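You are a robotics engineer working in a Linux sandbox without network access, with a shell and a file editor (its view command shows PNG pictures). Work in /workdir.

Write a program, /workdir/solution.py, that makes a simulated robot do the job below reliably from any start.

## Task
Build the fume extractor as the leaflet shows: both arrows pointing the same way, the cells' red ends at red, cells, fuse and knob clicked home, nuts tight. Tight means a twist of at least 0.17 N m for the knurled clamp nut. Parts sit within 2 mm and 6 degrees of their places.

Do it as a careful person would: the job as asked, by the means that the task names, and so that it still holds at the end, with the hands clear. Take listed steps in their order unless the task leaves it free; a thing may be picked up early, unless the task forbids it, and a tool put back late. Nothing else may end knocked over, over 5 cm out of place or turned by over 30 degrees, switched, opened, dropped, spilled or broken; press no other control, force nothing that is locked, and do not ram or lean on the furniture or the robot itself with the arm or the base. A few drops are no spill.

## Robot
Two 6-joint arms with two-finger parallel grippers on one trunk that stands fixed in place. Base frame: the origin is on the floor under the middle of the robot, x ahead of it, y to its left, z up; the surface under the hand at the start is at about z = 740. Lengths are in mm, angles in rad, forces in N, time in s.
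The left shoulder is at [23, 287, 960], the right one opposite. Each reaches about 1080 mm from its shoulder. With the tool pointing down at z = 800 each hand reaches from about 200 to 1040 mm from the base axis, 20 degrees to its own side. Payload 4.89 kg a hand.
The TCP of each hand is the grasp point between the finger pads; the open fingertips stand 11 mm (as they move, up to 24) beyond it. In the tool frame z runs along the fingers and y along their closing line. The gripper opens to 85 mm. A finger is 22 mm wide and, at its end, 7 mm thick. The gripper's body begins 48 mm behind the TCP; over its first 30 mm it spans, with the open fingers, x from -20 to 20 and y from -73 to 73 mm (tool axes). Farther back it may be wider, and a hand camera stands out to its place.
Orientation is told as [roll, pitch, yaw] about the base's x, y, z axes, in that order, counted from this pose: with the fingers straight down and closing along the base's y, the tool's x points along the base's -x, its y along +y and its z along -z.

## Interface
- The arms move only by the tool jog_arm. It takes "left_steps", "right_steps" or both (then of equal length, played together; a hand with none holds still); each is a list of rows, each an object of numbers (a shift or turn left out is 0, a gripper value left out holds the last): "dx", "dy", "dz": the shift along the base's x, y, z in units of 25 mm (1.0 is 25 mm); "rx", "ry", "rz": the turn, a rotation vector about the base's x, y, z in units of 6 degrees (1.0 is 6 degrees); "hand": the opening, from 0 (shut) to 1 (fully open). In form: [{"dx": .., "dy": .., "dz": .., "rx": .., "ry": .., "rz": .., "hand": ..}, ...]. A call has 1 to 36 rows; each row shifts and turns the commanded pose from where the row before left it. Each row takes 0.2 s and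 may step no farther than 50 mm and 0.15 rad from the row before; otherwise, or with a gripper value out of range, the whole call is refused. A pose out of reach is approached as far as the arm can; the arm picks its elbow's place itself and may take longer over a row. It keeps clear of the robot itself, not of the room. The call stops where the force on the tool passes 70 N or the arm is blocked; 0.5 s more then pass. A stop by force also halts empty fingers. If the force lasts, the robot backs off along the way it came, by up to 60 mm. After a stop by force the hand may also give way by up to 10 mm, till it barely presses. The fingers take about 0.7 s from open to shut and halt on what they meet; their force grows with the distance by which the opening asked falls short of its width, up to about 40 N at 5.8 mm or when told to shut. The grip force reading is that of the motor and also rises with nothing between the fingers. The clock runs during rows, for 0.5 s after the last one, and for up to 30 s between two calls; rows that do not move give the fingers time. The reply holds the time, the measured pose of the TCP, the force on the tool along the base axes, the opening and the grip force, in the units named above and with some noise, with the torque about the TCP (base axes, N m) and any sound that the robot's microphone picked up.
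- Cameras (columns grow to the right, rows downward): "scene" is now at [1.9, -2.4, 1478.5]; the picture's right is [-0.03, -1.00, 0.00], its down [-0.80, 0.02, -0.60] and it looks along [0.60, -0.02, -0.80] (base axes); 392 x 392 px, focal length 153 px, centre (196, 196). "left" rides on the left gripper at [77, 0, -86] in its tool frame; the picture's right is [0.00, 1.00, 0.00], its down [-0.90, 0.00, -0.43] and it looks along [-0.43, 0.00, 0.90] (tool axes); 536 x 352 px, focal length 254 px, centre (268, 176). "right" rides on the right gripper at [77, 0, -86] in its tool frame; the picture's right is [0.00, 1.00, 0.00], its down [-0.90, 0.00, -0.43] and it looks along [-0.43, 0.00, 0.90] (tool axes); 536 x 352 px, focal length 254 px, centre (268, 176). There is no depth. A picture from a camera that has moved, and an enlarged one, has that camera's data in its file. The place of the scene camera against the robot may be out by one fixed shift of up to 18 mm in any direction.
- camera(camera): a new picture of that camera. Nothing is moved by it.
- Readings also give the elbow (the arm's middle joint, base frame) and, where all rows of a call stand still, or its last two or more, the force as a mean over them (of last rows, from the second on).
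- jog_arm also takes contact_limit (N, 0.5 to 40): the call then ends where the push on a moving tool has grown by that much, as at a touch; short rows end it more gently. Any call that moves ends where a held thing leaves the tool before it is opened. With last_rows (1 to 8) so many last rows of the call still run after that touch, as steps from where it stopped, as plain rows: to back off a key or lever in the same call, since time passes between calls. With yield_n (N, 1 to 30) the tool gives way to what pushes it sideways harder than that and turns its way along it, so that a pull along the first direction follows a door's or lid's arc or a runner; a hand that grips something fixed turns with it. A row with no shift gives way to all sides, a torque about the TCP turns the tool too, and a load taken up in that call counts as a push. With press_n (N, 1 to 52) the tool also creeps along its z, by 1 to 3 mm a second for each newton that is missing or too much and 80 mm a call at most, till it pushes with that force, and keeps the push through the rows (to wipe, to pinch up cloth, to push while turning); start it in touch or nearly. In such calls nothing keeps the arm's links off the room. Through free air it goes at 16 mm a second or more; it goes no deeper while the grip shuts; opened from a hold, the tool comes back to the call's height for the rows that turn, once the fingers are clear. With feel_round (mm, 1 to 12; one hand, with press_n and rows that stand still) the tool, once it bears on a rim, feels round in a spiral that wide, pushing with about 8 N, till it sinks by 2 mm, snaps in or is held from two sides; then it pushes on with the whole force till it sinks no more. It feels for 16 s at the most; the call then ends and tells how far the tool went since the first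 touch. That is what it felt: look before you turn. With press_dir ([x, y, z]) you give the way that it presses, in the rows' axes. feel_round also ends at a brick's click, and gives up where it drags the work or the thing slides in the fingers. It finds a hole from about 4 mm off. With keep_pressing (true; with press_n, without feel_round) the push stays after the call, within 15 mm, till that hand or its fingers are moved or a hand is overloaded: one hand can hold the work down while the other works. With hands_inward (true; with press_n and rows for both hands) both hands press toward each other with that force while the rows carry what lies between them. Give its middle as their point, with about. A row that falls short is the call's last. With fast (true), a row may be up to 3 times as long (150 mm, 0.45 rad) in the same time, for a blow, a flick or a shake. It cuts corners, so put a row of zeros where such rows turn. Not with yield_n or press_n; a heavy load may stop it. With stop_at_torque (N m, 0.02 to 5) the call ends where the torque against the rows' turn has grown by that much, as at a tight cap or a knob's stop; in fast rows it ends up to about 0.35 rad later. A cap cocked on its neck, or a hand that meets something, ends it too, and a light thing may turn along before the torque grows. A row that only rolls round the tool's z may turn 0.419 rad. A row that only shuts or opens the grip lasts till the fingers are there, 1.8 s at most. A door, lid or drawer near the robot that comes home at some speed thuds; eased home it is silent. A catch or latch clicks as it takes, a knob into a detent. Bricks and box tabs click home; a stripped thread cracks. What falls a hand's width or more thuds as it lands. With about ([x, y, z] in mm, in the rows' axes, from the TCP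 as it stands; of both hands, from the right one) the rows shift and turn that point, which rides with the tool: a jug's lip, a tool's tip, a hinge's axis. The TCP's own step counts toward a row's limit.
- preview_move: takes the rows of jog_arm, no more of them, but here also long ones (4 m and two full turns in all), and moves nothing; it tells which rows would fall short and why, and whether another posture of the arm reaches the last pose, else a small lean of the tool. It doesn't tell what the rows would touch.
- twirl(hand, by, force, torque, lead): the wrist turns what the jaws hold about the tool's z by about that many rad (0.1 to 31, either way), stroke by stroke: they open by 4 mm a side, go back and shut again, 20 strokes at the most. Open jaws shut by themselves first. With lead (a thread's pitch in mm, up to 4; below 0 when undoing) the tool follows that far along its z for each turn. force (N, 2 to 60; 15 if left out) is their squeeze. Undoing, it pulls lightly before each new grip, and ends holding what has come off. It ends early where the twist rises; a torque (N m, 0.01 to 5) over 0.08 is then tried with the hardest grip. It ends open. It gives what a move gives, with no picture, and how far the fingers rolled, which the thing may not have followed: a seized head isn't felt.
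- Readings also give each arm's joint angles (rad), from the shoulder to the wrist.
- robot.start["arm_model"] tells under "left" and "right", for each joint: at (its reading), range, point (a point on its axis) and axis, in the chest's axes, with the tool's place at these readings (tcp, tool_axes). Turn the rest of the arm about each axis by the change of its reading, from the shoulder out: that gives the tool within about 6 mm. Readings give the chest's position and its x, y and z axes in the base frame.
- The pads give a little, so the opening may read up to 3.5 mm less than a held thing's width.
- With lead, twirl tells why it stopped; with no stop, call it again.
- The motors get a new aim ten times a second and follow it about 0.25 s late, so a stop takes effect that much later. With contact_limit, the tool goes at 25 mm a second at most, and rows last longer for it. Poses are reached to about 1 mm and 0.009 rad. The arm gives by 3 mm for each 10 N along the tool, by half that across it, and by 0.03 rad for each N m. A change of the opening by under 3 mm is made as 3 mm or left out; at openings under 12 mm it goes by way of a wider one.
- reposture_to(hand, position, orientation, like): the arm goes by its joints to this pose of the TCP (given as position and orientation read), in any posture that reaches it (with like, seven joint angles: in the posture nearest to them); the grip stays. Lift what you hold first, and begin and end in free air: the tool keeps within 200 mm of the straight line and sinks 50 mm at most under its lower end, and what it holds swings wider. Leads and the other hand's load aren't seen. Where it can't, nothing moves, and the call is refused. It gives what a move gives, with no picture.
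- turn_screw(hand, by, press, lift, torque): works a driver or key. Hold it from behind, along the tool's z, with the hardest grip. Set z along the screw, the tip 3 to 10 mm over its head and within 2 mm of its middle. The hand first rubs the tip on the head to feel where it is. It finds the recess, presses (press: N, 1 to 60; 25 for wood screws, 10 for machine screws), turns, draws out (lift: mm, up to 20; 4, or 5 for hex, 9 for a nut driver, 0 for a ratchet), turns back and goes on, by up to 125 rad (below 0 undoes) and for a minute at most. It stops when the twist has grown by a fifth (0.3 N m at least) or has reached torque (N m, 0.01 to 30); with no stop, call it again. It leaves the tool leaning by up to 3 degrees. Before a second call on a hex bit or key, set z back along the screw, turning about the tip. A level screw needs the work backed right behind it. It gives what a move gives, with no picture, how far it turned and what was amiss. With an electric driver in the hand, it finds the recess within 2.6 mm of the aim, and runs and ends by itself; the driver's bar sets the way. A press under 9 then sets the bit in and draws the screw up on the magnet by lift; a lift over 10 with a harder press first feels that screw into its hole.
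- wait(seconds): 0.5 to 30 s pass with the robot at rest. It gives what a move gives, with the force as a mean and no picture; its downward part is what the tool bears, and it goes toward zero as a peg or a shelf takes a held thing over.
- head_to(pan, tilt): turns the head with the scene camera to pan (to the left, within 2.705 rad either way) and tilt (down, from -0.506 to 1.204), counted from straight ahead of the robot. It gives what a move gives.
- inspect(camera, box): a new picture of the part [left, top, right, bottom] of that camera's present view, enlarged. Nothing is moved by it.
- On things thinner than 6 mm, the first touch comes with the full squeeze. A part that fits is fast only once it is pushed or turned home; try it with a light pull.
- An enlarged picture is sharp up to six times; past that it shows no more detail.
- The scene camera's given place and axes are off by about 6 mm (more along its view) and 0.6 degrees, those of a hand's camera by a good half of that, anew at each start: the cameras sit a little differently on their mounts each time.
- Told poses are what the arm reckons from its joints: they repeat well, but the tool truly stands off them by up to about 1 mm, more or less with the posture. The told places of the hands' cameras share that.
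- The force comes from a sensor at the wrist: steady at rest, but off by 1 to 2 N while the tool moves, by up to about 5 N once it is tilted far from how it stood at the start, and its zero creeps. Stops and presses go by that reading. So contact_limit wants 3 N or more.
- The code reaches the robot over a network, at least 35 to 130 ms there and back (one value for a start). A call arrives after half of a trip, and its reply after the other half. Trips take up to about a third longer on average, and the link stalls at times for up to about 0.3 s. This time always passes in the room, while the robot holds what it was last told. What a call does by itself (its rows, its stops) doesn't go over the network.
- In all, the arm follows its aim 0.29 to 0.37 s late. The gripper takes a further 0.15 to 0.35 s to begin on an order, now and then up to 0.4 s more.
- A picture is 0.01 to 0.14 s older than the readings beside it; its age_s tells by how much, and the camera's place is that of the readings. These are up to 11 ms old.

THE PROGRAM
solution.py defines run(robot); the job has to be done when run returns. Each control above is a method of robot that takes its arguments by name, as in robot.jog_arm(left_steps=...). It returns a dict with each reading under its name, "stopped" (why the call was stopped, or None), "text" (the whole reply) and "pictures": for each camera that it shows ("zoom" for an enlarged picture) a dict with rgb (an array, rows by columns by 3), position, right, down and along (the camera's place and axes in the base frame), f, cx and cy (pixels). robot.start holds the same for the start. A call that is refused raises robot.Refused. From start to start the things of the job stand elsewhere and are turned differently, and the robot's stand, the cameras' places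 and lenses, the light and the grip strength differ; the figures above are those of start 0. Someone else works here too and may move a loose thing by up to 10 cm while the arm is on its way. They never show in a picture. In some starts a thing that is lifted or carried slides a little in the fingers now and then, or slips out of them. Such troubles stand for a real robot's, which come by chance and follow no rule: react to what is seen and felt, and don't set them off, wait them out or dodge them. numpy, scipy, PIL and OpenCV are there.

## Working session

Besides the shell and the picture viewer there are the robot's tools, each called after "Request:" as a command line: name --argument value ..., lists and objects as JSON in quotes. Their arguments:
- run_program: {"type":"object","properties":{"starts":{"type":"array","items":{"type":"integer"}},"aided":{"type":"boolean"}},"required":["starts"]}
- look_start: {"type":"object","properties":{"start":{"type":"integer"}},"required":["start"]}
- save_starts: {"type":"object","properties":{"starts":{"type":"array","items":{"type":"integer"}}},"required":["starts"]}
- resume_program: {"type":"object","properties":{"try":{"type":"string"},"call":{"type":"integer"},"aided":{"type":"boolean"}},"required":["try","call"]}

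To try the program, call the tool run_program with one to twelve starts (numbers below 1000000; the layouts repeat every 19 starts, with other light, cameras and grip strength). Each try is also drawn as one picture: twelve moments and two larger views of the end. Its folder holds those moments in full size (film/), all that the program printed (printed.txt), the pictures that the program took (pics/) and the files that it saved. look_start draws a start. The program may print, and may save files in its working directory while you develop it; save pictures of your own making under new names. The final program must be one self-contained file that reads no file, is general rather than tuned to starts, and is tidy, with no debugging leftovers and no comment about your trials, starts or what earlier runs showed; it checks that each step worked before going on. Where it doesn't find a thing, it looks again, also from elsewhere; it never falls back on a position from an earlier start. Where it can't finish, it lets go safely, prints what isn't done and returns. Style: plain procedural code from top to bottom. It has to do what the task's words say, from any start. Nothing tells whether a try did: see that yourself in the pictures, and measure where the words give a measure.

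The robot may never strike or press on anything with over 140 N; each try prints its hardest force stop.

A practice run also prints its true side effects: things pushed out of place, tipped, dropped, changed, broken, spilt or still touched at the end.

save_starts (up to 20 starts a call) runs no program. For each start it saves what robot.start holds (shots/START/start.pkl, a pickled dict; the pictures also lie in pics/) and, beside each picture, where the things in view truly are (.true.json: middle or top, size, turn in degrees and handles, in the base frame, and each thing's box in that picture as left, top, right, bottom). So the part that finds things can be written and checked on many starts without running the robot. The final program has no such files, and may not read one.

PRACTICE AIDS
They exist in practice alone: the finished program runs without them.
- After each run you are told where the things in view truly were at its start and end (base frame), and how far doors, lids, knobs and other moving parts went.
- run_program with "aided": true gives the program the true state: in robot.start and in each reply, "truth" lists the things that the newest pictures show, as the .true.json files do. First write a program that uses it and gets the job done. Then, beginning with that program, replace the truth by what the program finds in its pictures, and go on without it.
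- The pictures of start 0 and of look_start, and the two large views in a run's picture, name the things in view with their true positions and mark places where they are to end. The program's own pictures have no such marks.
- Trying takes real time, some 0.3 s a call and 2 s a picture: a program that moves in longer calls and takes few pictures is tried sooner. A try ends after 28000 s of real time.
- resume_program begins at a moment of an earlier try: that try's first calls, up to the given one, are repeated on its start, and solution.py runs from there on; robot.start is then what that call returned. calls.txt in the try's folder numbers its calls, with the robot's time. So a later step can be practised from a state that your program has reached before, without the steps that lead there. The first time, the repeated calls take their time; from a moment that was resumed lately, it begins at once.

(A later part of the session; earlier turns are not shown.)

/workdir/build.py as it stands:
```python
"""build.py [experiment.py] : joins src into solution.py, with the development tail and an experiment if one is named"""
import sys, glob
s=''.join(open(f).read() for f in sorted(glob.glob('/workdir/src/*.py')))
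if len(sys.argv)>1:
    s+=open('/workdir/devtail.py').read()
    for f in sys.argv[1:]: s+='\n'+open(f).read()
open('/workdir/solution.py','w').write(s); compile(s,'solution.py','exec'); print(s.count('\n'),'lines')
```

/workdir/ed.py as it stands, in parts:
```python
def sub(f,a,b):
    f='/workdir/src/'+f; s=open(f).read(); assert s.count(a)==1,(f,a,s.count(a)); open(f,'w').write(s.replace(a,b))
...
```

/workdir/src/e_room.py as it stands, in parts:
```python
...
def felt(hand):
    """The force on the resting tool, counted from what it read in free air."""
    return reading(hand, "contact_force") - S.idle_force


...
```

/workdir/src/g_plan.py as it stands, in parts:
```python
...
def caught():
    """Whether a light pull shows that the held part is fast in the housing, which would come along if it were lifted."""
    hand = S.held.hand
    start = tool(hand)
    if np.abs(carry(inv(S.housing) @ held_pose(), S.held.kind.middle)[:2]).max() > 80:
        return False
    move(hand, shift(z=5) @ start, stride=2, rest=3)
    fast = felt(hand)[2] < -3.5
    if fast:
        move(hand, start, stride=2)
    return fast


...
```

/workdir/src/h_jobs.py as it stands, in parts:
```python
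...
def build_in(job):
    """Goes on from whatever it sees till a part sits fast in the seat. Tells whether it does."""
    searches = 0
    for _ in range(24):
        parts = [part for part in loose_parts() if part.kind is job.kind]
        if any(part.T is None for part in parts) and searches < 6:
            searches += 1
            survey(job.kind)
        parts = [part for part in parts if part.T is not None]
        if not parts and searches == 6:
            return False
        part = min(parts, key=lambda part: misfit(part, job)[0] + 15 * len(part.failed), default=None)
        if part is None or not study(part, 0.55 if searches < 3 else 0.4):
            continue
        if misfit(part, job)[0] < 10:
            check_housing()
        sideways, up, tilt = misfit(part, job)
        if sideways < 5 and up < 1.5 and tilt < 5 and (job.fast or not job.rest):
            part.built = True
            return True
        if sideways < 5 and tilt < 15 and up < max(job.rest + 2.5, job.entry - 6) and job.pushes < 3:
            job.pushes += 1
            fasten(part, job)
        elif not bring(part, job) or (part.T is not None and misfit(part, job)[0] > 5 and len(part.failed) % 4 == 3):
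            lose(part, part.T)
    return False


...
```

```bash
cd /workdir; cat src/f_start.py; cat devtail.py; cat x0.py; cat xr.py; cat x7.py
```

```text
def find_housing():
    """The housing's pose, if a hand's camera shows it from where it is."""
    paint = [("orange", *skin(HOUSING.corners[0])), ("black", *skin(HOUSING.corners[1]))]
    for view in sorted((picture(hand) for hand in SIDE), key=lambda view: -tint(view, "orange").sum()):
        pixel = biggest_blob(cv2.morphologyEx(tint(view, "orange"), cv2.MORPH_OPEN, np.ones((3, 3))))
        if pixel is not None:
            place = on_level(view, pixel, TABLE + 30) - 20 * Z
            rough = [match(HOUSING, paint, frame(place) @ turn(Z, yaw), [view], 5, (9, 9, 2)) for yaw in range(0, 360, 6)]
            T = match(HOUSING, paint, best_match(rough), [view], 2, (3, 3, 4))[1]
            found = fit(HOUSING, T, [view], (5, 5, 5, 0.5, 0.5, 3))
            if found.support > 0.25:
                return found.T
    return None


def wake(robot):
    S.robot, S.now, S.working, S.held, S.parts, S.misses, S.clicks = robot, robot.start, "right", None, [], [], 0
    S.offset, S.sites = {hand: np.zeros(3) for hand in SIDE}, {}
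    S.cloth = np.zeros(MAP_SIZE, np.float32)
    S.gain = {hand: 190 / np.median(np.reshape(robot.start["pictures"][hand]["rgb"][:200], (-1, 3)), 0) for hand in SIDE}
    MOUNT.update({hand: np.eye(4) for hand in SIDE})


def get_ready():
    """Finds the housing and trues both cameras on it. Tells whether that worked."""
    pads = {hand: [pads_seen(hand)] for hand in SIDE}
    S.housing = S.board = np.eye(4)
    for hand in SIDE:
        true_camera(hand, pads[hand], [])
    found = find_housing()
    for ahead, aside in ((560, 180), (460, 260), (660, 260)):
        if found is None:
            for hand in SIDE:
                move(hand, shift(ahead, SIDE[hand] * aside, TABLE + 380) @ DOWN, rest=2)
            found = find_housing()
    if found is None:
        return False
    S.housing = S.board = found
    for hand in SIDE:
        sightings = []
        for yaw, tilt in ((-90, 0), (-45, 15), (0, 0), (45, 15), (90, 0)):
            goal = aimed(carry(S.housing, 30 * Z), 240, yaw, tilt)
            if in_free_air(obstacles(), hand, goal, 85) and travel(hand, goal, rest=3):
                sightings.append(housing_in(picture(hand, carry(S.housing, HOUSING.hull), 10), 2.0, (3, 3, 3, 1, 1, 1)))
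        sightings = [sighting for sighting in sightings if sighting.support > 0.3]
        if len(sightings) < 2:
            return False
        pads[hand].append(pads_seen(hand))
        true_camera(hand, [p for p in pads[hand] if p.support > 0.3], sightings)
    return True


# ---------------------------------------------------------------- finding the loose parts

LOOKOUTS = [(10, -170, 70), (-110, 0, 0), (10, 170, -70), (-190, -200, -20), (-190, 200, 20),
            (50, 0, 110), (50, 0, -110), (60, 280, 10), (60, -280, -10), (-260, 0, 90)]
SEARCH_ORDER = [CELL, CARBON, DUST, COVER, FAN, KNOB, FUSE, NUT, PLEATED, GUARD]
SURE, FAIR, POOR = 0.7, 0.5, 0.3  # how well a find agrees with the pictures


def loose_parts():
    return [part for part in S.parts if not part.built]


def lose(part, last):
    """Notes that it is no longer known where the part is."""
    part.T, part.worth, part.last = None, 0.0, last


def silhouette(view, models, grow=2):
    """Where the view shows these models."""
    mask, eye = np.zeros(view.rgb.shape[:2], np.uint8), inv(eye_of(view))
    for model, T, *_ in models:
        for corners in model.corners:
            corners = carry(T, corners)
            if carry(eye, corners)[:, 2].min() > 5:
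                cv2.fillConvexPoly(mask, cv2.convexHull(np.clip(project(view, corners), -9999, 9999).astype(np.int32)), 1)
    return cv2.dilate(mask, np.ones((2 * grow + 1,) * 2)) > 0


def cloth_in(view):
    """Large coloured patches that are no part of the kit."""
    mask = (tint(view, "cloth") > tint(view, "blue")) & ~silhouette(view, things() + view.blinds)
    width = int(view.f * 22 / (view.told[2, 3] - table_height()))
    seeds = cv2.erode(mask.astype(np.uint8), np.ones((width, width))) > 0
    labels = cv2.connectedComponents(cv2.morphologyEx(mask.astype(np.uint8), cv2.MORPH_OPEN, np.ones((5, 5))))[1]
    return np.isin(labels, labels[seeds]) & (labels > 0)


def map_cloth(views):
    """Notes where cloth lies about, as heaps that rise from their edges."""
    places = map_places(np.arange(0, MAP_SIZE[0], 2), np.arange(0, MAP_SIZE[1], 2))
    points = np.dstack([places, np.full(places.shape[:2], table_height() + 3)])
    yes, no = np.zeros((2, *places.shape[:2]), bool)
    for view in views:
        pixels = project(view, points)
        shown = inside(view, pixels) & (sample(silhouette(view, things()[2:] + view.blinds).astype(np.uint8), pixels) == 0)
        cloth = sample(cloth_in(view).astype(np.uint8), pixels) > 0
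        yes, no = yes | shown & cloth, no | shown & ~cloth
    inward = 2 * cv2.distanceTransform((yes & ~no).astype(np.uint8), cv2.DIST_L2, 3)
    S.cloth = cv2.resize(np.minimum(1.3 * inward, 75), MAP_SIZE[::-1])


def lying_at(kind, rests, origin, ray, heights):
    """The poses in which the part might lie with its middle on a line that runs down from the origin:
    on what is under its middle, and on what it would meet first."""
    middles = origin + ray * np.arange(1200.0)[:, None]
    middles, poses = middles[middles[:, 2] < table_height() + 150], []
    for rest in rests:
        points = carry(rest, kind.crust - kind.middle)
        under = np.argmax(middles[:, 2] + points[:, 2].min() < heights[map_cell(middles)] + 1)
        swept = middles[under::-4, None] + points
        back = 4 * np.flatnonzero((swept[..., 2] < heights[map_cell(swept)]).any(1)).max(initial=0)
        poses += [frame(middles[under] - up * ray) @ rest @ frame(-kind.middle) for up in (0, back)[:1 + (back > 15)]]
    return poses


def edge_on(kind, T, view):
    """Whether this is a plate seen from its edge, when any rib looks like it."""
    return bool(kind.thick) and abs(T[:3, 1] @ unit(T[:3, 3] - view.told[:3, 3])) < 0.3


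def taken(point, within):
    """Whether a known part has its middle near the point."""
    return any(np.linalg.norm(carry(part.T, part.kind.middle) - point) < within for part in S.parts if part.T is not None)


def missed(kind, T):
    """Whether a close look has found no such part there."""
    return any(other is kind and np.linalg.norm(point - carry(T, kind.middle)) < 10 for other, point in S.misses)


def free_berths(kind):
    """The poses that a part has in those of the board's places for it which hold no known part."""
    return [S.board @ T for T in kind.berths if not taken(carry(S.board @ T, kind.middle), 20)]


def in_sight(view, points):
    """The share of the points that lie in the picture and behind no gripper."""
    return len(unhidden(view, points, np.arange(len(points)), ())) / len(points)


def unexplained(kind, view, depth):
    """Where the view shows nothing known that could be taken for such a part.
    depth: 0 leaves out the housing, 1 only its dark electrics when a nut is looked for, 2 nothing of it."""
    alike, covers = ([thing for thing in things() if thing[0] is other.model] for other in (kind, COVER))
    cloth = cv2.dilate(np.uint8(cloth_in(view)), np.ones((5, 5))) > 0
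    known = silhouette(view, [*alike, (LEAFLET, S.board), *view.blinds]) | cloth
    if kind in (CELL, FUSE, CARBON, DUST):
        return ~known
    housing = [(HOUSING, S.housing)] if depth == 0 else [(ELECTRICS, S.housing)] if depth == 1 and kind is NUT else []
    return ~known & (~silhouette(view, things()[3:] + housing) | (silhouette(view, covers, 0) & (depth > 0)))


def signs_of(kind, view, depth, width):
    """How much each place of the view stands out like a part this wide: by colour, by darkness or by edges."""
    free = unexplained(kind, view, depth)

    def blurred(image, share):
        return cv2.GaussianBlur(np.float32(image * free), (0, 0), share * width)

    if kind is NUT:
        inner, outer = (blurred(np.log(view.smooth.max(2) + 5), share) / (blurred(1, share) + 1e-3) for share in (0.25, 0.6))
        return (outer - inner) * blurred(1, 0.25) ** 2 * tint(view, "dark")
    if kind not in (GUARD, PLEATED):
        return blurred(tint(view, kind.paint[0][0]), 0.25) - blurred(tint(view, kind.paint[0][0]), 0.6)
    free &= ~silhouette(view, [(RAISED, S.board)], 3)
    edges = np.array([blurred(np.clip(facing, 0, None), 0.35) for facing in edge_maps(view, 1)])
    return 4 * np.minimum(edges[:4], edges[4:]).max(0)


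def likely_poses(kind, view, depth, fallen, room):
    """Sets of rough poses to try: where such a part was last or is kept, then the places where the view suggests one."""
    width = kind.size * view.f / (view.told[2, 3] - table_height())
    signs, peaks = signs_of(kind, view, depth, width), []
    lasts = [part.last for part in loose_parts() if part.kind is kind and part.last is not None]
    yield from ([T] for T in lasts + free_berths(kind))
    for v, u in np.argwhere((signs > 0.03) & (signs == cv2.dilate(signs, np.ones((int(0.6 * width),) * 2)))):
        place = on_level(view, (u + 0.5, v + 0.5), table_height() + 15)
        x, y, _ = carry(inv(S.board), place)
        away = min((np.linalg.norm(place[:2] - T[:2, 3]) for T in lasts), default=0)
        if -410 < x < 220 and abs(y) < 450:
            peaks.append((signs[v, u] * np.exp(-(away / 300) ** 2), (u + 0.5, v + 0.5)))
    for _, pixel in sorted(peaks, reverse=True)[:0 if kind.thick and not lasts and not depth else 5]:
        poses = lying_at(kind, kind.tumbles if fallen else kind.rests, *sight(view, pixel), room[0])
        yield [T for T in poses if not edge_on(kind, T, view)] or poses


def resting(kind, T, view, room):
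    """Slides the pose along the line of sight till the part rests on something, and rates it there."""
    points, floor = carry(T, kind.crust), cv2.erode(room[0], np.ones((5, 5)))
    ray = unit(carry(T, kind.middle) - eye_of(view)[:3, 3])
    for slide in sorted(range(-90, 91), key=abs):
        x, y = map_cell(points + slide * ray)
        heights = points[:, 2] + slide * ray[2]
        if np.mean(heights < floor[x, y] - 0.5) < 0.04 and (heights - room[2, x, y]).min() < 0.5:
            break
    level = frame(kind.middle, T[:3, :3].T)
    found = settle(kind, frame(slide * ray) @ T, [view], things(), (2, 2, 0.1, 3, 3, 3), (1.5, 1, 0.6), level)
    found.worth *= min(1.0, in_sight(view, carry(found.T, kind.crust)) / 0.9) ** 3
    return found


def seek(kind, view, depth, fallen):
    """Tries to recognise the doubtful parts of a kind in enlarged pictures of the likely places; if fallen, in any pose."""
    parts = [part for part in loose_parts() if part.kind is kind and part.worth < SURE]
    finds = [SimpleNamespace(T=part.T, worth=part.worth) for part in parts if part.T is not None]
    for part in parts:
        part.T, part.worth = None, 0.0
    room = obstacles()
    for poses in likely_poses(kind, view, depth, fallen, room):
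        middle, coarse = carry(poses[0], kind.middle), fallen and len(poses) > 1
        spots = middle + kind.size / 4 * box(-1, 1, -1, 1, -0.7, 0.7)
        sure = [np.linalg.norm(carry(found.T, kind.middle) - middle) for found in finds if found.worth >= SURE]
        if len(sure) >= len(parts):
            break
        if min(sure, default=99) > 14 and in_sight(view, spots) == 1 and not taken(middle, 8):
            close = picture(view.camera, spots, (0.85 if coarse else 0.5) * kind.size + 8)
            fits = [resting(kind, found.T, close, room) for found in recognise(kind, poses, [close], things(), 6, coarse)]
            for found in fits:
                found.worth /= 1 + edge_on(kind, found.T, view)
            if len(poses) == 1:
                fits.append(resting(kind, poses[0], close, room))
            finds.append(best_of(fits))
    for found in sorted(finds, key=lambda found: -found.worth):
        if parts and not missed(kind, found.T) and not taken(carry(found.T, kind.middle), 12):
            if found.worth > FAIR:
                part = parts.pop(0)
                part.T, part.worth = found.T, found.worth
            elif found.worth > POOR:
                S.guesses.append((found.worth, kind, found.T))


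def survey(wanted):
    """Looks for all loose parts anew; for those of the wanted kind, from as many places as it takes."""
    views, S.guesses = [], []
    fallen = any(part.kind is wanted and part.last is not None for part in loose_parts())
    for part in loose_parts():
        lose(part, part.last if part.T is None else part.T)
    for count, (x, y, yaw) in enumerate(LOOKOUTS):
        doubtful = [part.kind for part in loose_parts() if part.worth < (SURE if count < 3 else FAIR)]
        kinds = [kind for kind in SEARCH_ORDER if (count < 5 or kind is wanted) and kind in doubtful]
        point = carry(S.board, (x, y, 0))
        hand, goal = hand_for(point), aimed(point, 380, yaw, -10)
        if (kinds or count < 3) and posture(hand, goal).good and travel(hand, goal, FULL_OPENING, rest=2):
            views.append(picture(hand))
            for kind in kinds:
                anyhow = kind is wanted and (fallen or count >= 5)
                seek(kind, views[-1], (anyhow or count >= 3) + (count >= 5), anyhow)
        if count == 2:
            map_cloth(views)
    guesses = sorted((guess for guess in S.guesses if guess[1] is wanted), key=lambda guess: -guess[0])
    for _, _, T in guesses[:4]:
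        missing = [part for part in loose_parts() if part.T is None and part.kind is wanted]
        if missing and not missed(wanted, T):
            missing[0].T = T
            study(missing[0], FAIR)
    if not guesses:
        S.misses.clear()


def steadied(kind, T):
    """The pose of a small part, set level if it is so within what can be measured."""
    up = max((side * T[:3, k] for side in (-1, 1) for k in range(3)), key=lambda axis: axis[2])
    if kind.size > 30 or angle(up, Z) > 2.5:
        return T
    return about(carry(T, kind.middle), nudge(np.r_[0, 0, 0, np.cross(up, Z)]), T)


def sound(kind, fits, room):
    """The best of the fits, those counting half that sink into something or float."""
    floor = cv2.erode(room[0] - S.cloth, np.ones((15, 15)))
    for found in fits:
        points = carry(found.T, kind.crust)
        x, y = map_cell(points)
        found.worth /= 1 + ((points[:, 2] - floor[x, y]).min() < -4 or (points[:, 2] - room[3, x, y]).min() > 5)
    return best_of(fits)


def study(part, least):
    """Measures the part from close by. Tells whether it is there, with at least this agreement."""
    kind, others, first, room = part.kind, things(part), part.T, obstacles(part)
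    for _ in range(2):
        middle, views = carry(part.T, kind.middle), look_at(part)
        if not views:
            break
        found = sound(kind, [settle(kind, part.T, views, others)] + recognise(kind, [part.T], views, others, 3), room)
        for rests in (kind.rests, kind.tumbles):
            if rests is kind.rests or found.worth < 0.6:
                rough = lying_at(kind, rests, middle + 200 * Z, -Z, room[0]) + [shift(z=up) @ part.T for up in (-12, 12, 24)]
                other = sound(kind, recognise(kind, rough, views, others, 5, rests is kind.tumbles), room)
                found = other if other.worth > found.worth + 0.03 else found
        part.T, part.worth = steadied(kind, found.T), found.worth
        if found.worth < POOR or found.worth > 0.8 or np.linalg.norm(carry(part.T, kind.middle) - middle) < 5:
            break
    T, worth = part.T, part.worth
    lose(part, first if part.last is None else part.last)
    if not views or worth < least or taken(carry(T, kind.middle), 8):
        S.misses.append((kind, carry(first, kind.middle)))
        return False
    part.T, part.worth, part.last = T, worth, T
    return True

# ======== development tail (not part of the final program)
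import json as _json, os as _os, time as _time, pickle as _pickle, glob as _glob
from PIL import Image as _Image
np.set_printoptions(suppress=True, precision=2, linewidth=220)
_log = open('log.txt', 'w'); _N = SimpleNamespace(calls=0, pics=0, t0=_time.time())
def log(*a):
    print(f"[{S.now['time']:6.1f} c{_N.calls}]", *a, file=_log, flush=True)
def say(*a):
    log(*a); print(*a)
def d6(T): return difference(T) * [1, 1, 1, 57.3, 57.3, 57.3]
def brief(h, o):
    extra = [l for l in o['text'].split('\n') if l and not l.startswith(('left_', 'right_', 'time', 'chest', 'head', 'truth'))]
    p = carry(inv(S.housing), tool(h)[:3, 3]) if getattr(S, 'housing', None) is not None else 0
    extra = [l.split('; the commanded')[0] for l in extra if 'joints allow' not in l]
    return f"{h[0]} p={np.round(p,1)} o={np.degrees(o[h+'_orientation']).round(1)} F={o[h+'_contact_force']} M={o[h+'_ft_torque']} w={o[h+'_opening']} g={o[h+'_grip_force']} {' | '.join(extra)}"
_call = call
def call(name, **a):
    o = _call(name, **a); _N.calls += 1
    if 'left_position' in o:
        h = a.get('hand') or ('left' if 'left_steps' in a else 'right' if 'right_steps' in a else S.working or 'left')
        opts = {k: (np.round(v, 2).tolist() if k == 'press_dir' else v) for k, v in a.items() if not k.endswith('steps') and k != 'hand'}
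        log('  ', name, len(a.get(h + '_steps', [])), opts or '', brief(h, o))
    if name=='twirl': log('TWIRL',{k:v for k,v in o.items() if not k.startswith(('left_','right_','chest','head','pictures','text','truth'))})
    return o
def overlay(view, items, others=(), s=1.5):
    im = cv2.resize(np.ascontiguousarray(view.rgb).astype(np.uint8), None, fx=s, fy=s, interpolation=cv2.INTER_CUBIC)
    for k, (m, T) in enumerate(items):
        for u in project(view, carry(T, m.points[edges_in_view(m, T, view, others)])):
            cv2.circle(im, (int((u[0] * s - 0.5) * 16), int((u[1] * s - 0.5) * 16)), 12, [(0, 255, 0), (0, 255, 255), (255, 0, 255)][k % 3], -1, cv2.LINE_AA, 4)
    return im
def show(tag, views, items, others=()):
    _N.pics += 1
    name = f"o{_N.pics:03d}_{tag.replace(' ', '_')}.jpg"
    if views: _Image.fromarray(np.hstack([overlay(v, items, others) for v in views[:3]])).save(name, quality=88)
    return name

def layout(): return int(_os.getcwd().split('start')[-1].split('_')[0])
KINDS={'fan':FAN,'dust':DUST,'pleated':PLEATED,'carbon':CARBON,'guard':GUARD,'cell':CELL,'fuse':FUSE,'knob':KNOB,'cover':COVER,'nut':NUT}
_settle=settle
def settle(kind,T,views,others,*a,**k):
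    r=_settle(kind,T,views,others,*a,**k)
    if not getattr(_N,'quiet',0): log('settle',kind.name,f'w {r.worth:.2f} sup {r.support:.2f} col {r.colour:.2f} n {r.count} moved',d6(inv(T)@r.T),show(kind.name,views,[(kind.model,r.T)],others))
    return r
_rec=recognise
def recognise(kind,poses,views,others,*a,**k):
    _N.quiet=1; t=_time.time(); rs=_rec(kind,poses,views,others,*a,**k); _N.quiet=0; r=best_of(rs)
    if len(views)==1: return rs
    log('recognise',kind.name,len(views),f'w {r.worth:.2f} sup {r.support:.2f} col {r.colour:.2f} n {r.count} at',carry(inv(S.board)@r.T,kind.middle),'up',r.T[2,:3],f'{_time.time()-t:.1f}s',show('r_'+kind.name,views,[(kind.model,r.T)],others)); return rs
_rest=resting
def resting(kind,T,view,room):
    _N.quiet=1; r=_rest(kind,T,view,room); _N.quiet=0; r.kind=kind; r.view=view; return r
_best=best_of
def best_of(f):
    r=_best(f)
    if hasattr(r,'kind'): log('seek',r.kind.name,f'w {r.worth:.2f} sup {r.support:.2f} col {r.colour:.2f} n {r.count} at',carry(inv(S.board)@r.T,r.kind.middle),'up',r.T[2,:3],show('s_'+r.kind.name,[r.view],[(r.kind.model,r.T)],things()) if r.worth>0.3 else '')
    return r
_hs=housing_in
def housing_in(v,*a):
    r=_hs(v,*a); log('housing',v.camera,round(r.support,2),d6(inv(S.housing)@r.T)); return r
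_bp=best_plan
def best_plan(part,*a,**k):
    t=_time.time(); p=_bp(part,*a,**k)
    log('plan',part.kind.name,f'{_time.time()-t:.1f}s',p and f'cost {p.cost:.1f} {p.hand} hold {([w is p.way for w in part.kind.holds]+[True]).index(True)}/{len(part.kind.holds)} take {p.take.cost:.1f} short {p.take.short} wide {p.take.wide}'); return p
_ch=check_hold
def check_hold():
    G=S.held.G; r=_ch(); log('hold',r,'change in tool',d6(inv(S.held.G)@G)); return r
_mf=misfit
def _trace(name,arg=lambda *a:'',loud=lambda r:False):
    f=globals()[name]
    def g(*a,**k):
        log('>>',name,arg(*a)); r=f(*a,**k); log('<<',name,r)
        if loud(r): _N.notes.append(f"{name}({arg(*a)})")
        if name=='survey' and sum(n.startswith('survey') for n in _N.notes)>getattr(_N,'most',6): raise SystemError('too many surveys')
        return r
    globals()[name]=g
_N.notes=[]; _pn=lambda p,*a:p.kind.name; _bad=lambda r:r is False; _any=lambda r:True
_trace('survey',lambda k:k.name,_any); _trace('study',_pn,_bad); _trace('take',_pn,_bad); _trace('put_in',_pn,_bad); _trace('put_down',_pn,_any); _trace('rearrange',_pn,_any)
_trace('caught',loud=lambda r:bool(r)); _trace('shove',_pn,_any); _trace('fasten',_pn,_any); _trace('line_up'); _trace('sink'); _trace('press'); _trace('screw_down')
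_bi=build_in
def build_in(job):
    log('=======',job.name); before=[id(p) for p in S.parts if p.built]; r=_bi(job)
    new=[p for p in S.parts if p.built and id(p) not in before]
    log('======= done',job.name,r,new and np.round(_mf(new[0],job),2))
    _pickle.dump(dict(S={k:v for k,v in vars(S).items() if k not in('robot','parts')},parts=[{**vars(p),'kind':[n for n,k in KINDS.items() if k is p.kind][0],'failed':[]} for p in S.parts],MOUNT=MOUNT,start={k:v for k,v in S.robot.start.items()},calls=_N.calls),open(f'state{[j is job for j in STEPS].index(True)+1}.pkl','wb'))
    return r
_run=run
def run(robot):
    try: _run(robot)
    finally: print('t',round(S.now['time']),'real',round(_time.time()-_N.t0),'notes',' '.join(_N.notes))
_N.most = 14
class _Proxy:
    def __init__(s, r, start): s.r, s.start = r, start
    def __getattr__(s, n): return getattr(s.r, n)
def restore(robot, run, n, hand):
    d = _pickle.load(open(f'/workdir/runs/{run}/state{n}.pkl', 'rb')); vars(S).update(d['S']); MOUNT.update(d['MOUNT'])
    S.robot = _Proxy(robot, d['start']); S.now = robot.start; S.working = hand; S.misses = []; S.guesses = []
    S.parts = [SimpleNamespace(**{**p, 'kind': KINDS[p['kind']]}) for p in d['parts']]
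_look = look_at
def look_at(part):
    views = _look(part); _N.looks = getattr(_N, 'looks', 0) + 1
    _pickle.dump(dict(views=[SimpleNamespace(**{**vars(v), 'smooth': None, 'maps': {}, 'blinds': [(None, T, m) for _, T, m in v.blinds]}) for v in views], T=part.T, jaws={h: jaws(h) for h in SIDE},
        kind=[n for n, k in KINDS.items() if k is part.kind][0], others=[([n for n, k in KINDS.items() if k is p.kind][0], p.T) for p in S.parts if p is not part and p.T is not None],
        S={k: getattr(S, k) for k in ('housing', 'board', 'gain')}, MOUNT=MOUNT), open(f'look{_N.looks:03d}.pkl', 'wb'))
    log('look', _N.looks)
    return views
def run(robot):
    r = robot.jog_arm(left_steps=[{'dz': 0.2}, STILL, STILL, STILL]); print(r['text']); print([k for k in r])
    for n in (2, 3, 3, 3, 6, 6, 6):
        r = robot.jog_arm(left_steps=[{'dz': 0.1}] + [STILL] * n); print(n, {k: v for k, v in r.items() if 'left' in k and 'force' in k})
    for n in range(4):
        r = robot.wait(seconds=1); print('wait', {k: v for k, v in r.items() if 'left' in k and 'force' in k})
```

```bash
cd /workdir; cp -r src src_old7; python3 - <<'E'
exec(open('/workdir/ed.py').read())
sub('src/g_plan.py','fast = felt(hand)[2] < -3.5','fast = felt(hand)[2] < -2.3') if False else None
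print(open('/workdir/ed.py').read())
E
ls runs | tail -20; ls runs/026* | head -30; cat runs/026*/printed.txt | head -30; ls runs/026*/ | grep -v jpg
```

```text
def sub(f,a,b):
    f='/workdir/src/'+f; s=open(f).read(); assert s.count(a)==1,(f,a,s.count(a)); open(f,'w').write(s.replace(a,b))
def between(f,a,b,new):
    f='/workdir/src/'+f; s=open(f).read(); i=s.index(a); j=s.index(b,i) if b else len(s); open(f,'w').write(s[:i]+new+s[j:])

018_start47
019_start45
020_start41
021_start45
022_start48
022_start50
022_start51
022_start53
022_start54
022_start55
023_start50
024_start56
024_start60
024_start64
024_start65
024_start69
024_start72
025_start65
026_start60
027_start60
calls.txt
film
film.png
log.txt
look001.pkl
look002.pkl
look003.pkl
look004.pkl
look005.pkl
look006.pkl
look007.pkl
look008.pkl
look009.pkl
look010.pkl
look011.pkl
look012.pkl
look013.pkl
look014.pkl
look015.pkl
look016.pkl
look017.pkl
look018.pkl
look019.pkl
look020.pkl
look021.pkl
o001_nut.jpg
o002_r_nut.jpg
o003_r_nut.jpg
o004_nut.jpg
o005_nut.jpg
True
True
t 1894 cpu 200 notes caught() take(nut) caught() put_down(nut) fasten(nut) caught() take(knob) caught() put_down(knob) fasten(knob) fasten(cell) fasten(cell) fasten(cell) caught() take(cell) put_down(cell) study(cell) survey(cell) study(cell) survey(cell) study(cell) survey(cell) study(cell) survey(cell) take(cell) study(cell) survey(cell)
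Traceback (most recent call last):
  File "solution.py", line 1903, in run
    print(build_in(job))
          ~~~~~~~~^^^^^
  File "solution.py", line 1870, in build_in
    log('=======',job.name); before=[id(p) for p in S.parts if p.built]; r=_bi(job)
                                                                           ~~~^^^^^
  File "solution.py", line 1757, in build_in
    survey(job.kind)
    ~~~~~~^^^^^^^^^^
  File "solution.py", line 1862, in g
    if name=='survey' and sum(n.startswith('survey') for n in _N.notes)>getattr(_N,'most',6): raise SystemError('too many surveys')
                                                                                              ^^^^^^^^^^^^^^^^^^^^^^^^^^^^^^^^^^^^^
SystemError: too many surveys
calls.txt
film
film.png
log.txt
look001.pkl
look002.pkl
look003.pkl
look004.pkl
look005.pkl
look006.pkl
look007.pkl
look008.pkl
look009.pkl
look010.pkl
look011.pkl
look012.pkl
look013.pkl
look014.pkl
look015.pkl
look016.pkl
look017.pkl
look018.pkl
look019.pkl
look020.pkl
look021.pkl
pics
printed.txt
solution.py
state10.pkl
state13.pkl
```

```bash
cd /workdir; tail -25 runs/026_start60/solution.py; grep -n -A6 '>> caught' runs/026_start60/log.txt | cut -c1-220 | head -80; grep -n 'cell' runs/026_start60/log.txt | cut -c1-200 | head -40
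```

```text
    def __init__(s, r, start): s.r, s.start = r, start
    def __getattr__(s, n): return getattr(s.r, n)
def restore(robot, run, n, hand):
    d = _pickle.load(open(f'/workdir/runs/{run}/state{n}.pkl', 'rb')); vars(S).update(d['S']); MOUNT.update(d['MOUNT'])
    S.robot = _Proxy(robot, d['start']); S.now = robot.start; S.working = hand; S.misses = []; S.guesses = []
    S.parts = [SimpleNamespace(**{**p, 'kind': KINDS[p['kind']]}) for p in d['parts']]
_look = look_at
def look_at(part):
    views = _look(part); _N.looks = getattr(_N, 'looks', 0) + 1
    _pickle.dump(dict(views=[SimpleNamespace(**{**vars(v), 'smooth': None, 'maps': {}, 'blinds': [(None, T, m) for _, T, m in v.blinds]}) for v in views], T=part.T, jaws={h: jaws(h) for h in SIDE},
        kind=[n for n, k in KINDS.items() if k is part.kind][0], others=[([n for n, k in KINDS.items() if k is p.kind][0], p.T) for p in S.parts if p is not part and p.T is not None],
        S={k: getattr(S, k) for k in ('housing', 'board', 'gain')}, MOUNT=MOUNT), open(f'look{_N.looks:03d}.pkl', 'wb'))
    log('look', _N.looks)
    return views

def run(robot):
    d1 = _pickle.load(open('/workdir/runs/024_start60/state1.pkl', 'rb'))
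    restore(robot, '024_start60', 13, 'left'); _N.most = 4; S.sites = d1['S']['sites']; S.housing = S.sites['left']
    try:
        for k in (12, 9, 7):
            job = STEPS[k]; part = min((p for p in S.parts if p.kind is job.kind), key=lambda p: misfit(p, job)[0]); part.built = False
            study(part, 0.5); bring(part, job)
            print(build_in(job))
        park(S.working)
    finally: print('t', round(S.now['time']), 'cpu', round(_time.process_time()), 'notes', ' '.join(_N.notes))
17:[1278.9 c10] >> caught 
18-[1280.8 c11]    jog_arm 6  l p=[ 71.5  58.1 101.1] o=[ 0.1 -0.2 -7.2] F=[-2.2, -0.3, -5.2] M=[-0.05, 0.16, 0.0] w=24.0 g=41.4 
19-[1282.0 c12]    jog_arm 2  l p=[ 71.5  58.1 101.1] o=[ 0.2 -0.2 -7.2] F=[-2.9, 0.4, -2.3] M=[-0.04, 0.28, 0.01] w=24.0 g=41.1 
20-[1282.0 c12] << caught True
21-[1282.0 c12] << take False
22-[1282.0 c12] >> put_down nut
23-[1282.9 c13]    jog_arm 1  l p=[ 71.6  58.1 101. ] o=[ 0.2 -0.2 -7.2] F=[-2.2, 0.2, -3.3] M=[0.01, 0.19, 0.02] w=24.0 g=41.0 
24:[1282.9 c13] >> caught 
25-[1284.9 c14]    jog_arm 6  l p=[ 71.1  57.8 103.1] o=[ 0.2 -0.1 -7.2] F=[-2.8, -0.1, -8.5] M=[0.0, 0.17, 0.04] w=24.0 g=42.0 
26-[1286.1 c15]    jog_arm 2  l p=[ 71.2  57.9 103.1] o=[ 0.1  0.  -7.2] F=[-5.2, -1.1, -4.5] M=[-0.11, 0.26, 0.05] w=24.0 g=42.1 
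27-[1286.1 c15] << caught True
28-[1288.2 c16]    jog_arm 1  l p=[ 71.4  58.  103.2] o=[-0.1  0.  -7.2] F=[0.7, 0.4, -0.3] M=[-0.04, 0.1, -0.02] w=35.6 g=0.2 
29-[1289.4 c17]    jog_arm 2  l p=[ 73.4  58.8 119.2] o=[ 0.  -0.5 -7.2] F=[0.4, 1.0, -0.7] M=[-0.13, 0.06, -0.02] w=35.6 g=0.1 
30-[1289.4 c17] << put_down None
--
83:[1353.9 c48] >> caught 
84-[1355.8 c49]    jog_arm 6  l p=[-60.7 -70.6  55. ] o=[   0.1   45.  -130.3] F=[1.8, 3.5, -2.4] M=[-0.44, 0.35, -0.09] w=19.6 g=42.0 
85-[1357.2 c50]    jog_arm 3  l p=[-61.  -71.5  51.3] o=[   0.1   45.3 -130.3] F=[0.7, 3.1, -0.4] M=[-0.29, 0.3, -0.06] w=19.6 g=41.6 
86-[1357.2 c50] << caught True
87-[1357.2 c50] << take False
88-[1357.2 c50] >> put_down knob
89-[1358.1 c51]    jog_arm 1  l p=[-61.  -71.5  50.9] o=[   0.    45.1 -130.4] F=[0.5, 1.6, -1.3] M=[-0.28, 0.32, -0.11] w=19.6 g=41.7 
90:[1358.1 c51] >> caught 
91-[1360.2 c52]    jog_arm 6  l p=[-60.5 -71.   55.7] o=[   0.1   45.  -130.3] F=[0.6, 3.8, -2.6] M=[-0.45, 0.26, -0.17] w=19.6 g=41.8 
92-[1361.5 c53]    jog_arm 3  l p=[-61.4 -71.5  51.6] o=[   0.1   45.3 -130.4] F=[1.7, 4.2, -1.1] M=[-0.34, 0.2, -0.18] w=19.6 g=41.5 
93-[1361.5 c53] << caught True
94-[1363.0 c54]    jog_arm 1  l p=[-62.  -72.4  52.5] o=[   0.1   45.3 -129.9] F=[1.4, 3.2, 1.7] M=[-0.42, 0.29, -0.11] w=32.5 g=0.1 
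95-[1364.4 c55]    jog_arm 3  l p=[-68.5 -79.4  61.7] o=[   0.1   45.3 -129.9] F=[1.2, 3.3, 0.7] M=[-0.36, 0.21, -0.13] w=32.5 g=0.0 
96-[1364.4 c55] << put_down None
--
151:[1431.3 c89] >> caught 
152-[1433.3 c90]    jog_arm 6  l p=[-67.2  37.1  39.7] o=[ 20.3   0.6 -89.9] F=[1.2, 0.4, -3.1] M=[-0.08, 0.2, 0.02] w=18.0 g=42.4 
153-[1433.3 c90] << caught False
154-[1434.8 c91]    jog_arm 4  l p=[-66.5  36.8  61.9] o=[ 20.4   0.6 -89.9] F=[1.7, 0.2, -3.9] M=[-0.15, 0.09, -0.02] w=18.0 g=41.9 
155-[1434.8 c91] << take True
156-[1434.8 c91] >> put_in cell
157-[1436.0 c92]    jog_arm 1  l p=[-66.6  36.8  77.3] o=[ 20.4   0.6 -89.9] F=[3.0, 0.2, -3.8] M=[-0.13, 0.17, 0.02] w=18.0 g=41.4 
--
285:[1571.8 c173] >> caught 
286-[1573.7 c174]    jog_arm 6  l p=[-67.9  38.6  45. ] o=[ 19.6   1.3 -90. ] F=[0.6, 0.5, -3.3] M=[-0.14, 0.07, 0.01] w=18.4 g=41.8 
287-[1574.8 c175]    jog_arm 2  l p=[-68.3  39.   42. ] o=[ 19.6   1.3 -90.1] F=[0.0, 0.3, -0.9] M=[-0.11, 0.14, -0.04] w=18.4 g=41.7 
288-[1574.8 c175] << caught True
289-[1574.8 c175] << take False
290-[1574.8 c175] >> put_down cell
291-[1575.7 c176]    jog_arm 1  l p=[-68.3  38.9  41.9] o=[ 19.6   1.4 -90.1] F=[0.3, 0.7, -0.5] M=[-0.07, 0.18, -0.04] w=18.0 g=42.0 
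292:[1575.7 c176] >> caught 
293-[1577.8 c177]    jog_arm 6  l p=[-68.4  39.   46.3] o=[ 19.6   1.3 -90. ] F=[1.7, 0.0, -2.9] M=[-0.13, 0.05, 0.03] w=18.0 g=42.0 
294-[1577.8 c177] << caught False
295-[1579.0 c178]    jog_arm 1  l p=[-68.1  38.8  76.9] o=[ 19.6   1.4 -90. ] F=[1.8, 0.2, -3.8] M=[-0.17, 0.01, 0.03] w=18.0 g=41.4 
296-[1581.7 c179]    jog_arm 9  l p=[-262.3    1.5   77.1] o=[ -0.1   0.4 -30. ] F=[0.4, 0.2, -0.6] M=[-0.03, 0.07, -0.01] w=18.4 g=41.6 heard: pop
297-[1582.8 c180]    jog_arm 1  l p=[-261.5    0.9   58.8] o=[  0.2  -0.1 -30. ] F=[0.3, 0.7, -0.5] M=[-0.1, 0.05, -0.02] w=18.4 g=41.9 
298-[1584.4 c181]    jog_arm 9 {'contact_limit': 8} l p=[-261.5    0.6   44.1] o=[  0.2   0.  -30. ] F=[0.2, 0.9, -0.4] M=[-0.11, 0.05, -0.01] w=18.0 g=41.9 stopped in row 5 (left hand): the force on the tool changed by 
135:[1407.4 c79] >> study cell
139:[1417.7 c83] settle cell w 0.86 sup 0.93 col 0.83 n 316 moved [ 1.01 -0.64  0.3  -0.05 -0.1   0.48] o021_cell.jpg
140:[1417.7 c83] recognise cell 2 w 0.87 sup 0.93 col 0.85 n 317 at [-59.98  36.04  18.88] up [0.42 0.   0.91] 0.5s o022_r_cell.jpg
141:[1417.7 c83] recognise cell 2 w 0.89 sup 0.94 col 0.88 n 315 at [-59.97  36.02  18.84] up [0.63 0.   0.77] 3.0s o023_r_cell.jpg
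143:[1417.7 c83] plan cell 0.6s cost 12.1 left hold 0/6 take 5.9 short 0 wide 30
144:[1417.7 c83] >> take cell
147:[1426.5 c86] settle cell w 0.92 sup 0.97 col 0.88 n 171 moved [-0.16  0.18 -0.06  0.12 -0.   -0.07] o024_cell.jpg
156:[1434.8 c91] >> put_in cell
162:[1438.2 c97] settle cell w 0.56 sup 0.69 col 0.81 n 147 moved [ 0.05  0.34 -0.27  0.1  -0.   -0.14] o025_cell.jpg
163:[1438.2 c97] settle cell w 0.57 sup 0.68 col 0.84 n 156 moved [-0.06  0.87  0.43 -0.72  0.02  0.29] o026_cell.jpg
170:[1441.8 c102] settle cell w 0.62 sup 0.74 col 0.81 n 147 moved [-0.01 -0.01 -0.01 -0.04  0.   -0.12] o027_cell.jpg
171:[1441.8 c102] settle cell w 0.47 sup 0.49 col 0.97 n 152 moved [ 0.36  0.88  1.2   0.96 -0.    0.47] o028_cell.jpg
177:[1445.2 c107] settle cell w 0.61 sup 0.74 col 0.81 n 146 moved [ 0.01 -0.01 -0.01  0.05  0.   -0.04] o029_cell.jpg
178:[1445.2 c107] settle cell w 0.65 sup 0.76 col 0.84 n 147 moved [ 0.08  0.29  0.39  0.01  0.05 -0.19] o030_cell.jpg
184:[1448.3 c112] settle cell w 0.63 sup 0.74 col 0.84 n 149 moved [ 0.01  0.06  0.01 -0.05  0.   -0.04] o031_cell.jpg
185:[1448.3 c112] settle cell w 0.60 sup 0.72 col 0.82 n 150 moved [-0.19  1.07  1.1   0.34  0.06  0.44] o032_cell.jpg
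200:[1462.5 c119] ======= outer cell
201:[1462.5 c119] >> study cell
206:[1471.1 c124] settle cell w 0.79 sup 0.87 col 0.84 n 339 moved [ 1.    2.33  5.79  0.53  1.72 -0.29] o033_cell.jpg
207:[1471.1 c124] recognise cell 2 w 0.82 sup 0.87 col 0.89 n 339 at [-61.63  38.44  24.06] up [0.65 0.01 0.76] 0.5s o034_r_cell.jpg
208:[1471.1 c124] recognise cell 2 w 0.82 sup 0.87 col 0.89 n 339 at [-61.63  38.44  24.06] up [0.65 0.01 0.76] 3.0s o035_r_cell.jpg
211:[1471.1 c125] >> fasten cell
223:[1493.6 c133] >> study cell
228:[1500.2 c138] settle cell w 0.81 sup 0.87 col 0.88 n 336 moved [-0.07 -0.35 -0.58 -0.17  2.66 -0.07] o036_cell.jpg
229:[1500.2 c138] recognise cell 2 w 0.80 sup 0.87 col 0.86 n 337 at [-61.28  38.09  23.57] up [0.54 0.01 0.84] 0.5s o037_r_cell.jpg
230:[1500.2 c138] recognise cell 2 w 0.80 sup 0.87 col 0.86 n 337 at [-61.28  38.09  23.58] up [0.54 0.01 0.84] 3.2s o038_r_cell.jpg
233:[1500.2 c139] >> fasten cell
245:[1523.0 c147] >> study cell
250:[1529.6 c152] settle cell w 0.81 sup 0.87 col 0.87 n 337 moved [ 0.36 -0.1  -0.21 -0.03 -2.1   0.03] o039_cell.jpg
251:[1529.6 c152] recognise cell 2 w 0.80 sup 0.87 col 0.87 n 337 at [-60.84  37.96  23.59] up [0.69 0.01 0.72] 0.5s o040_r_cell.jpg
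252:[1529.6 c152] recognise cell 2 w 0.83 sup 0.88 col 0.89 n 334 at [-60.89  37.95  23.55] up [0.6  0.01 0.8 ] 3.0s o041_r_cell.jpg
255:[1529.6 c153] >> fasten cell
267:[1552.1 c161] >> study cell
272:[1558.7 c166] settle cell w 0.76 sup 0.82 col 0.89 n 339 moved [ 0.33 -0.12 -0.34  0.58  0.87 -0.48] o042_cell.jpg
273:[1558.7 c166] recognise cell 2 w 0.76 sup 0.84 col 0.86 n 339 at [-60.41  37.86  23.56] up [0.67 0.02 0.74] 0.5s o043_r_cell.jpg
274:[1558.7 c166] recognise cell 2 w 0.76 sup 0.84 col 0.86 n 338 at [-60.42  37.87  23.62] up [0.54 0.02 0.84] 3.0s o044_r_cell.jpg
277:[1558.7 c167] plan cell 0.2s cost 11.3 left hold 0/6 take 5.2 short 0 wide 30
278:[1558.7 c167] >> take cell
281:[1567.2 c170] settle cell w 0.82 sup 0.87 col 0.89 n 183 moved [-0.09  0.05  0.09  0.02  0.    0.18] o045_cell.jpg
290:[1574.8 c175] >> put_down cell
```

```bash
cd /workdir; python3 - <<'E'
exec(open('/workdir/ed.py').read())
sub('g_plan.py','fast = felt(hand)[2] < -3.5','fast = felt(hand)[2] < -2.2')
sub('h_jobs.py','if sideways < 5 and up < 1.5 and tilt < 5 and (job.fast or not job.rest):','if sideways < 5 and up < 1.5 + 0.4 * job.pushes and tilt < 5 + job.pushes and (job.fast or not job.rest):')
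E
tail -11 runs/026_start60/solution.py > x7.py; sed -i 's/for k in (12, 9, 7)/for k in (7, 8)/' x7.py; cat x7.py; python3 build.py xr.py x7.py; python3 unused.py | tail
```

```text
def run(robot):
    d1 = _pickle.load(open('/workdir/runs/024_start60/state1.pkl', 'rb'))
    restore(robot, '024_start60', 13, 'left'); _N.most = 4; S.sites = d1['S']['sites']; S.housing = S.sites['left']
    try:
        for k in (7, 8):
            job = STEPS[k]; part = min((p for p in S.parts if p.kind is job.kind), key=lambda p: misfit(p, job)[0]); part.built = False
            study(part, 0.5); bring(part, job)
            print(build_in(job))
        park(S.working)
    finally: print('t', round(S.now['time']), 'cpu', round(_time.process_time()), 'notes', ' '.join(_N.notes))
1906 lines
unused ['_json', '_glob', 'say', 'layout']
dups ['settle', 'recognise', 'best_of', 'call', 'look_at', 'housing_in', 'resting', 'best_plan', 'check_hold', 'build_in', 'run', '_N']
unused field None 1886
unused field None 1890
long lines [(1804, 194), (1810, 137), (1812, 142), (1818, 160), (1827, 137), (1831, 196), (1837, 254), (1844, 260), (1852, 253), (1862, 135), (1866, 174), (1867, 165), (1873, 327), (1890, 197), (1891, 183), (1902, 135)]
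[]
```

Request:
resume_program --try "024_start60" --call 653

```text
start 60: the program ran to its end; ended at 1533 s after 181 calls; force stops 0; side effects: none; picture: runs/028_start60/film.png
truly, at the start (base frame, mm): wire guard middle [643.0, 155.0, 780.0], turned 0.0 degrees; dust filter middle [745.0, 155.0, 780.0], turned 0.0 degrees; pleated filter middle [835.0, 155.0, 780.0], turned 0.0 degrees; carbon filter middle [599.0, 155.0, 780.0], turned 0.0 degrees; fan insert middle [836.0, 62.0, 780.0], turned -12.0 degrees; wire guard middle [789.0, 155.0, 780.0], turned 0.0 degrees; duct cover middle [781.0, -215.0, 767.0], turned 98.0 degrees; lithium cell middle [685.0, -165.0, 763.0], turned -90.0 degrees; knurled clamp nut middle [599.0, -145.0, 758.0], turned -90.0 degrees; lithium cell middle [645.0, -165.0, 763.0], turned -90.0 degrees; knurled clamp nut middle [507.0, -199.0, 748.0], turned -102.0 degrees; flat fuse middle [573.0, -33.0, 752.0], turned 115.0 degrees; speed control knob middle [520.0, -51.0, 748.0], turned 112.0 degrees; extractor housing middle [723.0, -5.0, 787.0], turned -90.0 degrees; yellow towel middle [711.0, 381.0, 762.0], its own corners [[763.0, 492.0, 747.0], [667.0, 480.0, 741.0], [650.0, 423.0, 749.0], [789.0, 289.0, 741.0]], 20% lying open; extractor kit board middle [721.0, -5.0, 752.0], turned -90.0 degrees
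truly, at the end (base frame, mm): wire guard middle [756.0, 58.0, 785.0], turned 90.0 degrees; dust filter middle [756.0, 39.0, 785.0], turned 90.0 degrees; fan insert middle [756.0, -41.0, 785.0], turned -90.0 degrees; wire guard middle [756.0, -69.0, 785.0], turned 90.0 degrees; duct cover middle [756.0, -6.0, 829.0], turned -90.0 degrees; lithium cell middle [696.0, 30.0, 768.0], turned -90.0 degrees; knurled clamp nut middle [716.0, -64.0, 828.0], turned 19.0 degrees; lithium cell middle [663.0, 30.0, 768.0], turned -90.0 degrees; knurled clamp nut middle [795.0, 52.0, 828.0], turned 37.0 degrees; flat fuse middle [674.0, -34.0, 786.0], turned 91.0 degrees; speed control knob middle [674.0, -64.0, 784.0], turned 150.0 degrees; teal t-shirt middle [668.0, -579.0, 786.0], its own corners (two of the hem, then the upper outer ends) [[569.0, -536.0, 742.0], [601.0, -555.0, 741.0], [571.0, -619.0, 770.0], [571.0, -604.0, 744.0]], the middle of its top edge [726.0, -600.0, 818.0], 12% lying open; yellow towel middle [711.0, 381.0, 762.0], its own corners [[763.0, 492.0, 747.0], [667.0, 480.0, 741.0], [650.0, 423.0, 749.0], [789.0, 289.0, 741.0]], 20% lying open
True
True
t 1533 cpu 35 notes caught() take(cell) caught() put_down(cell) fasten(cell) caught() take(fuse) caught() put_down(fuse) rearrange(fuse) caught() take(fuse) caught() put_down(fuse) caught() take(fuse) caught() put_down(fuse) fasten(fuse)
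```

```bash
cd /workdir; python3 build.py x0.py; df -h /workdir | tail -1; du -sh runs
```

```text
1880 lines
/dev/vda        252G   11G   71G  13% /
8.6G	runs
```

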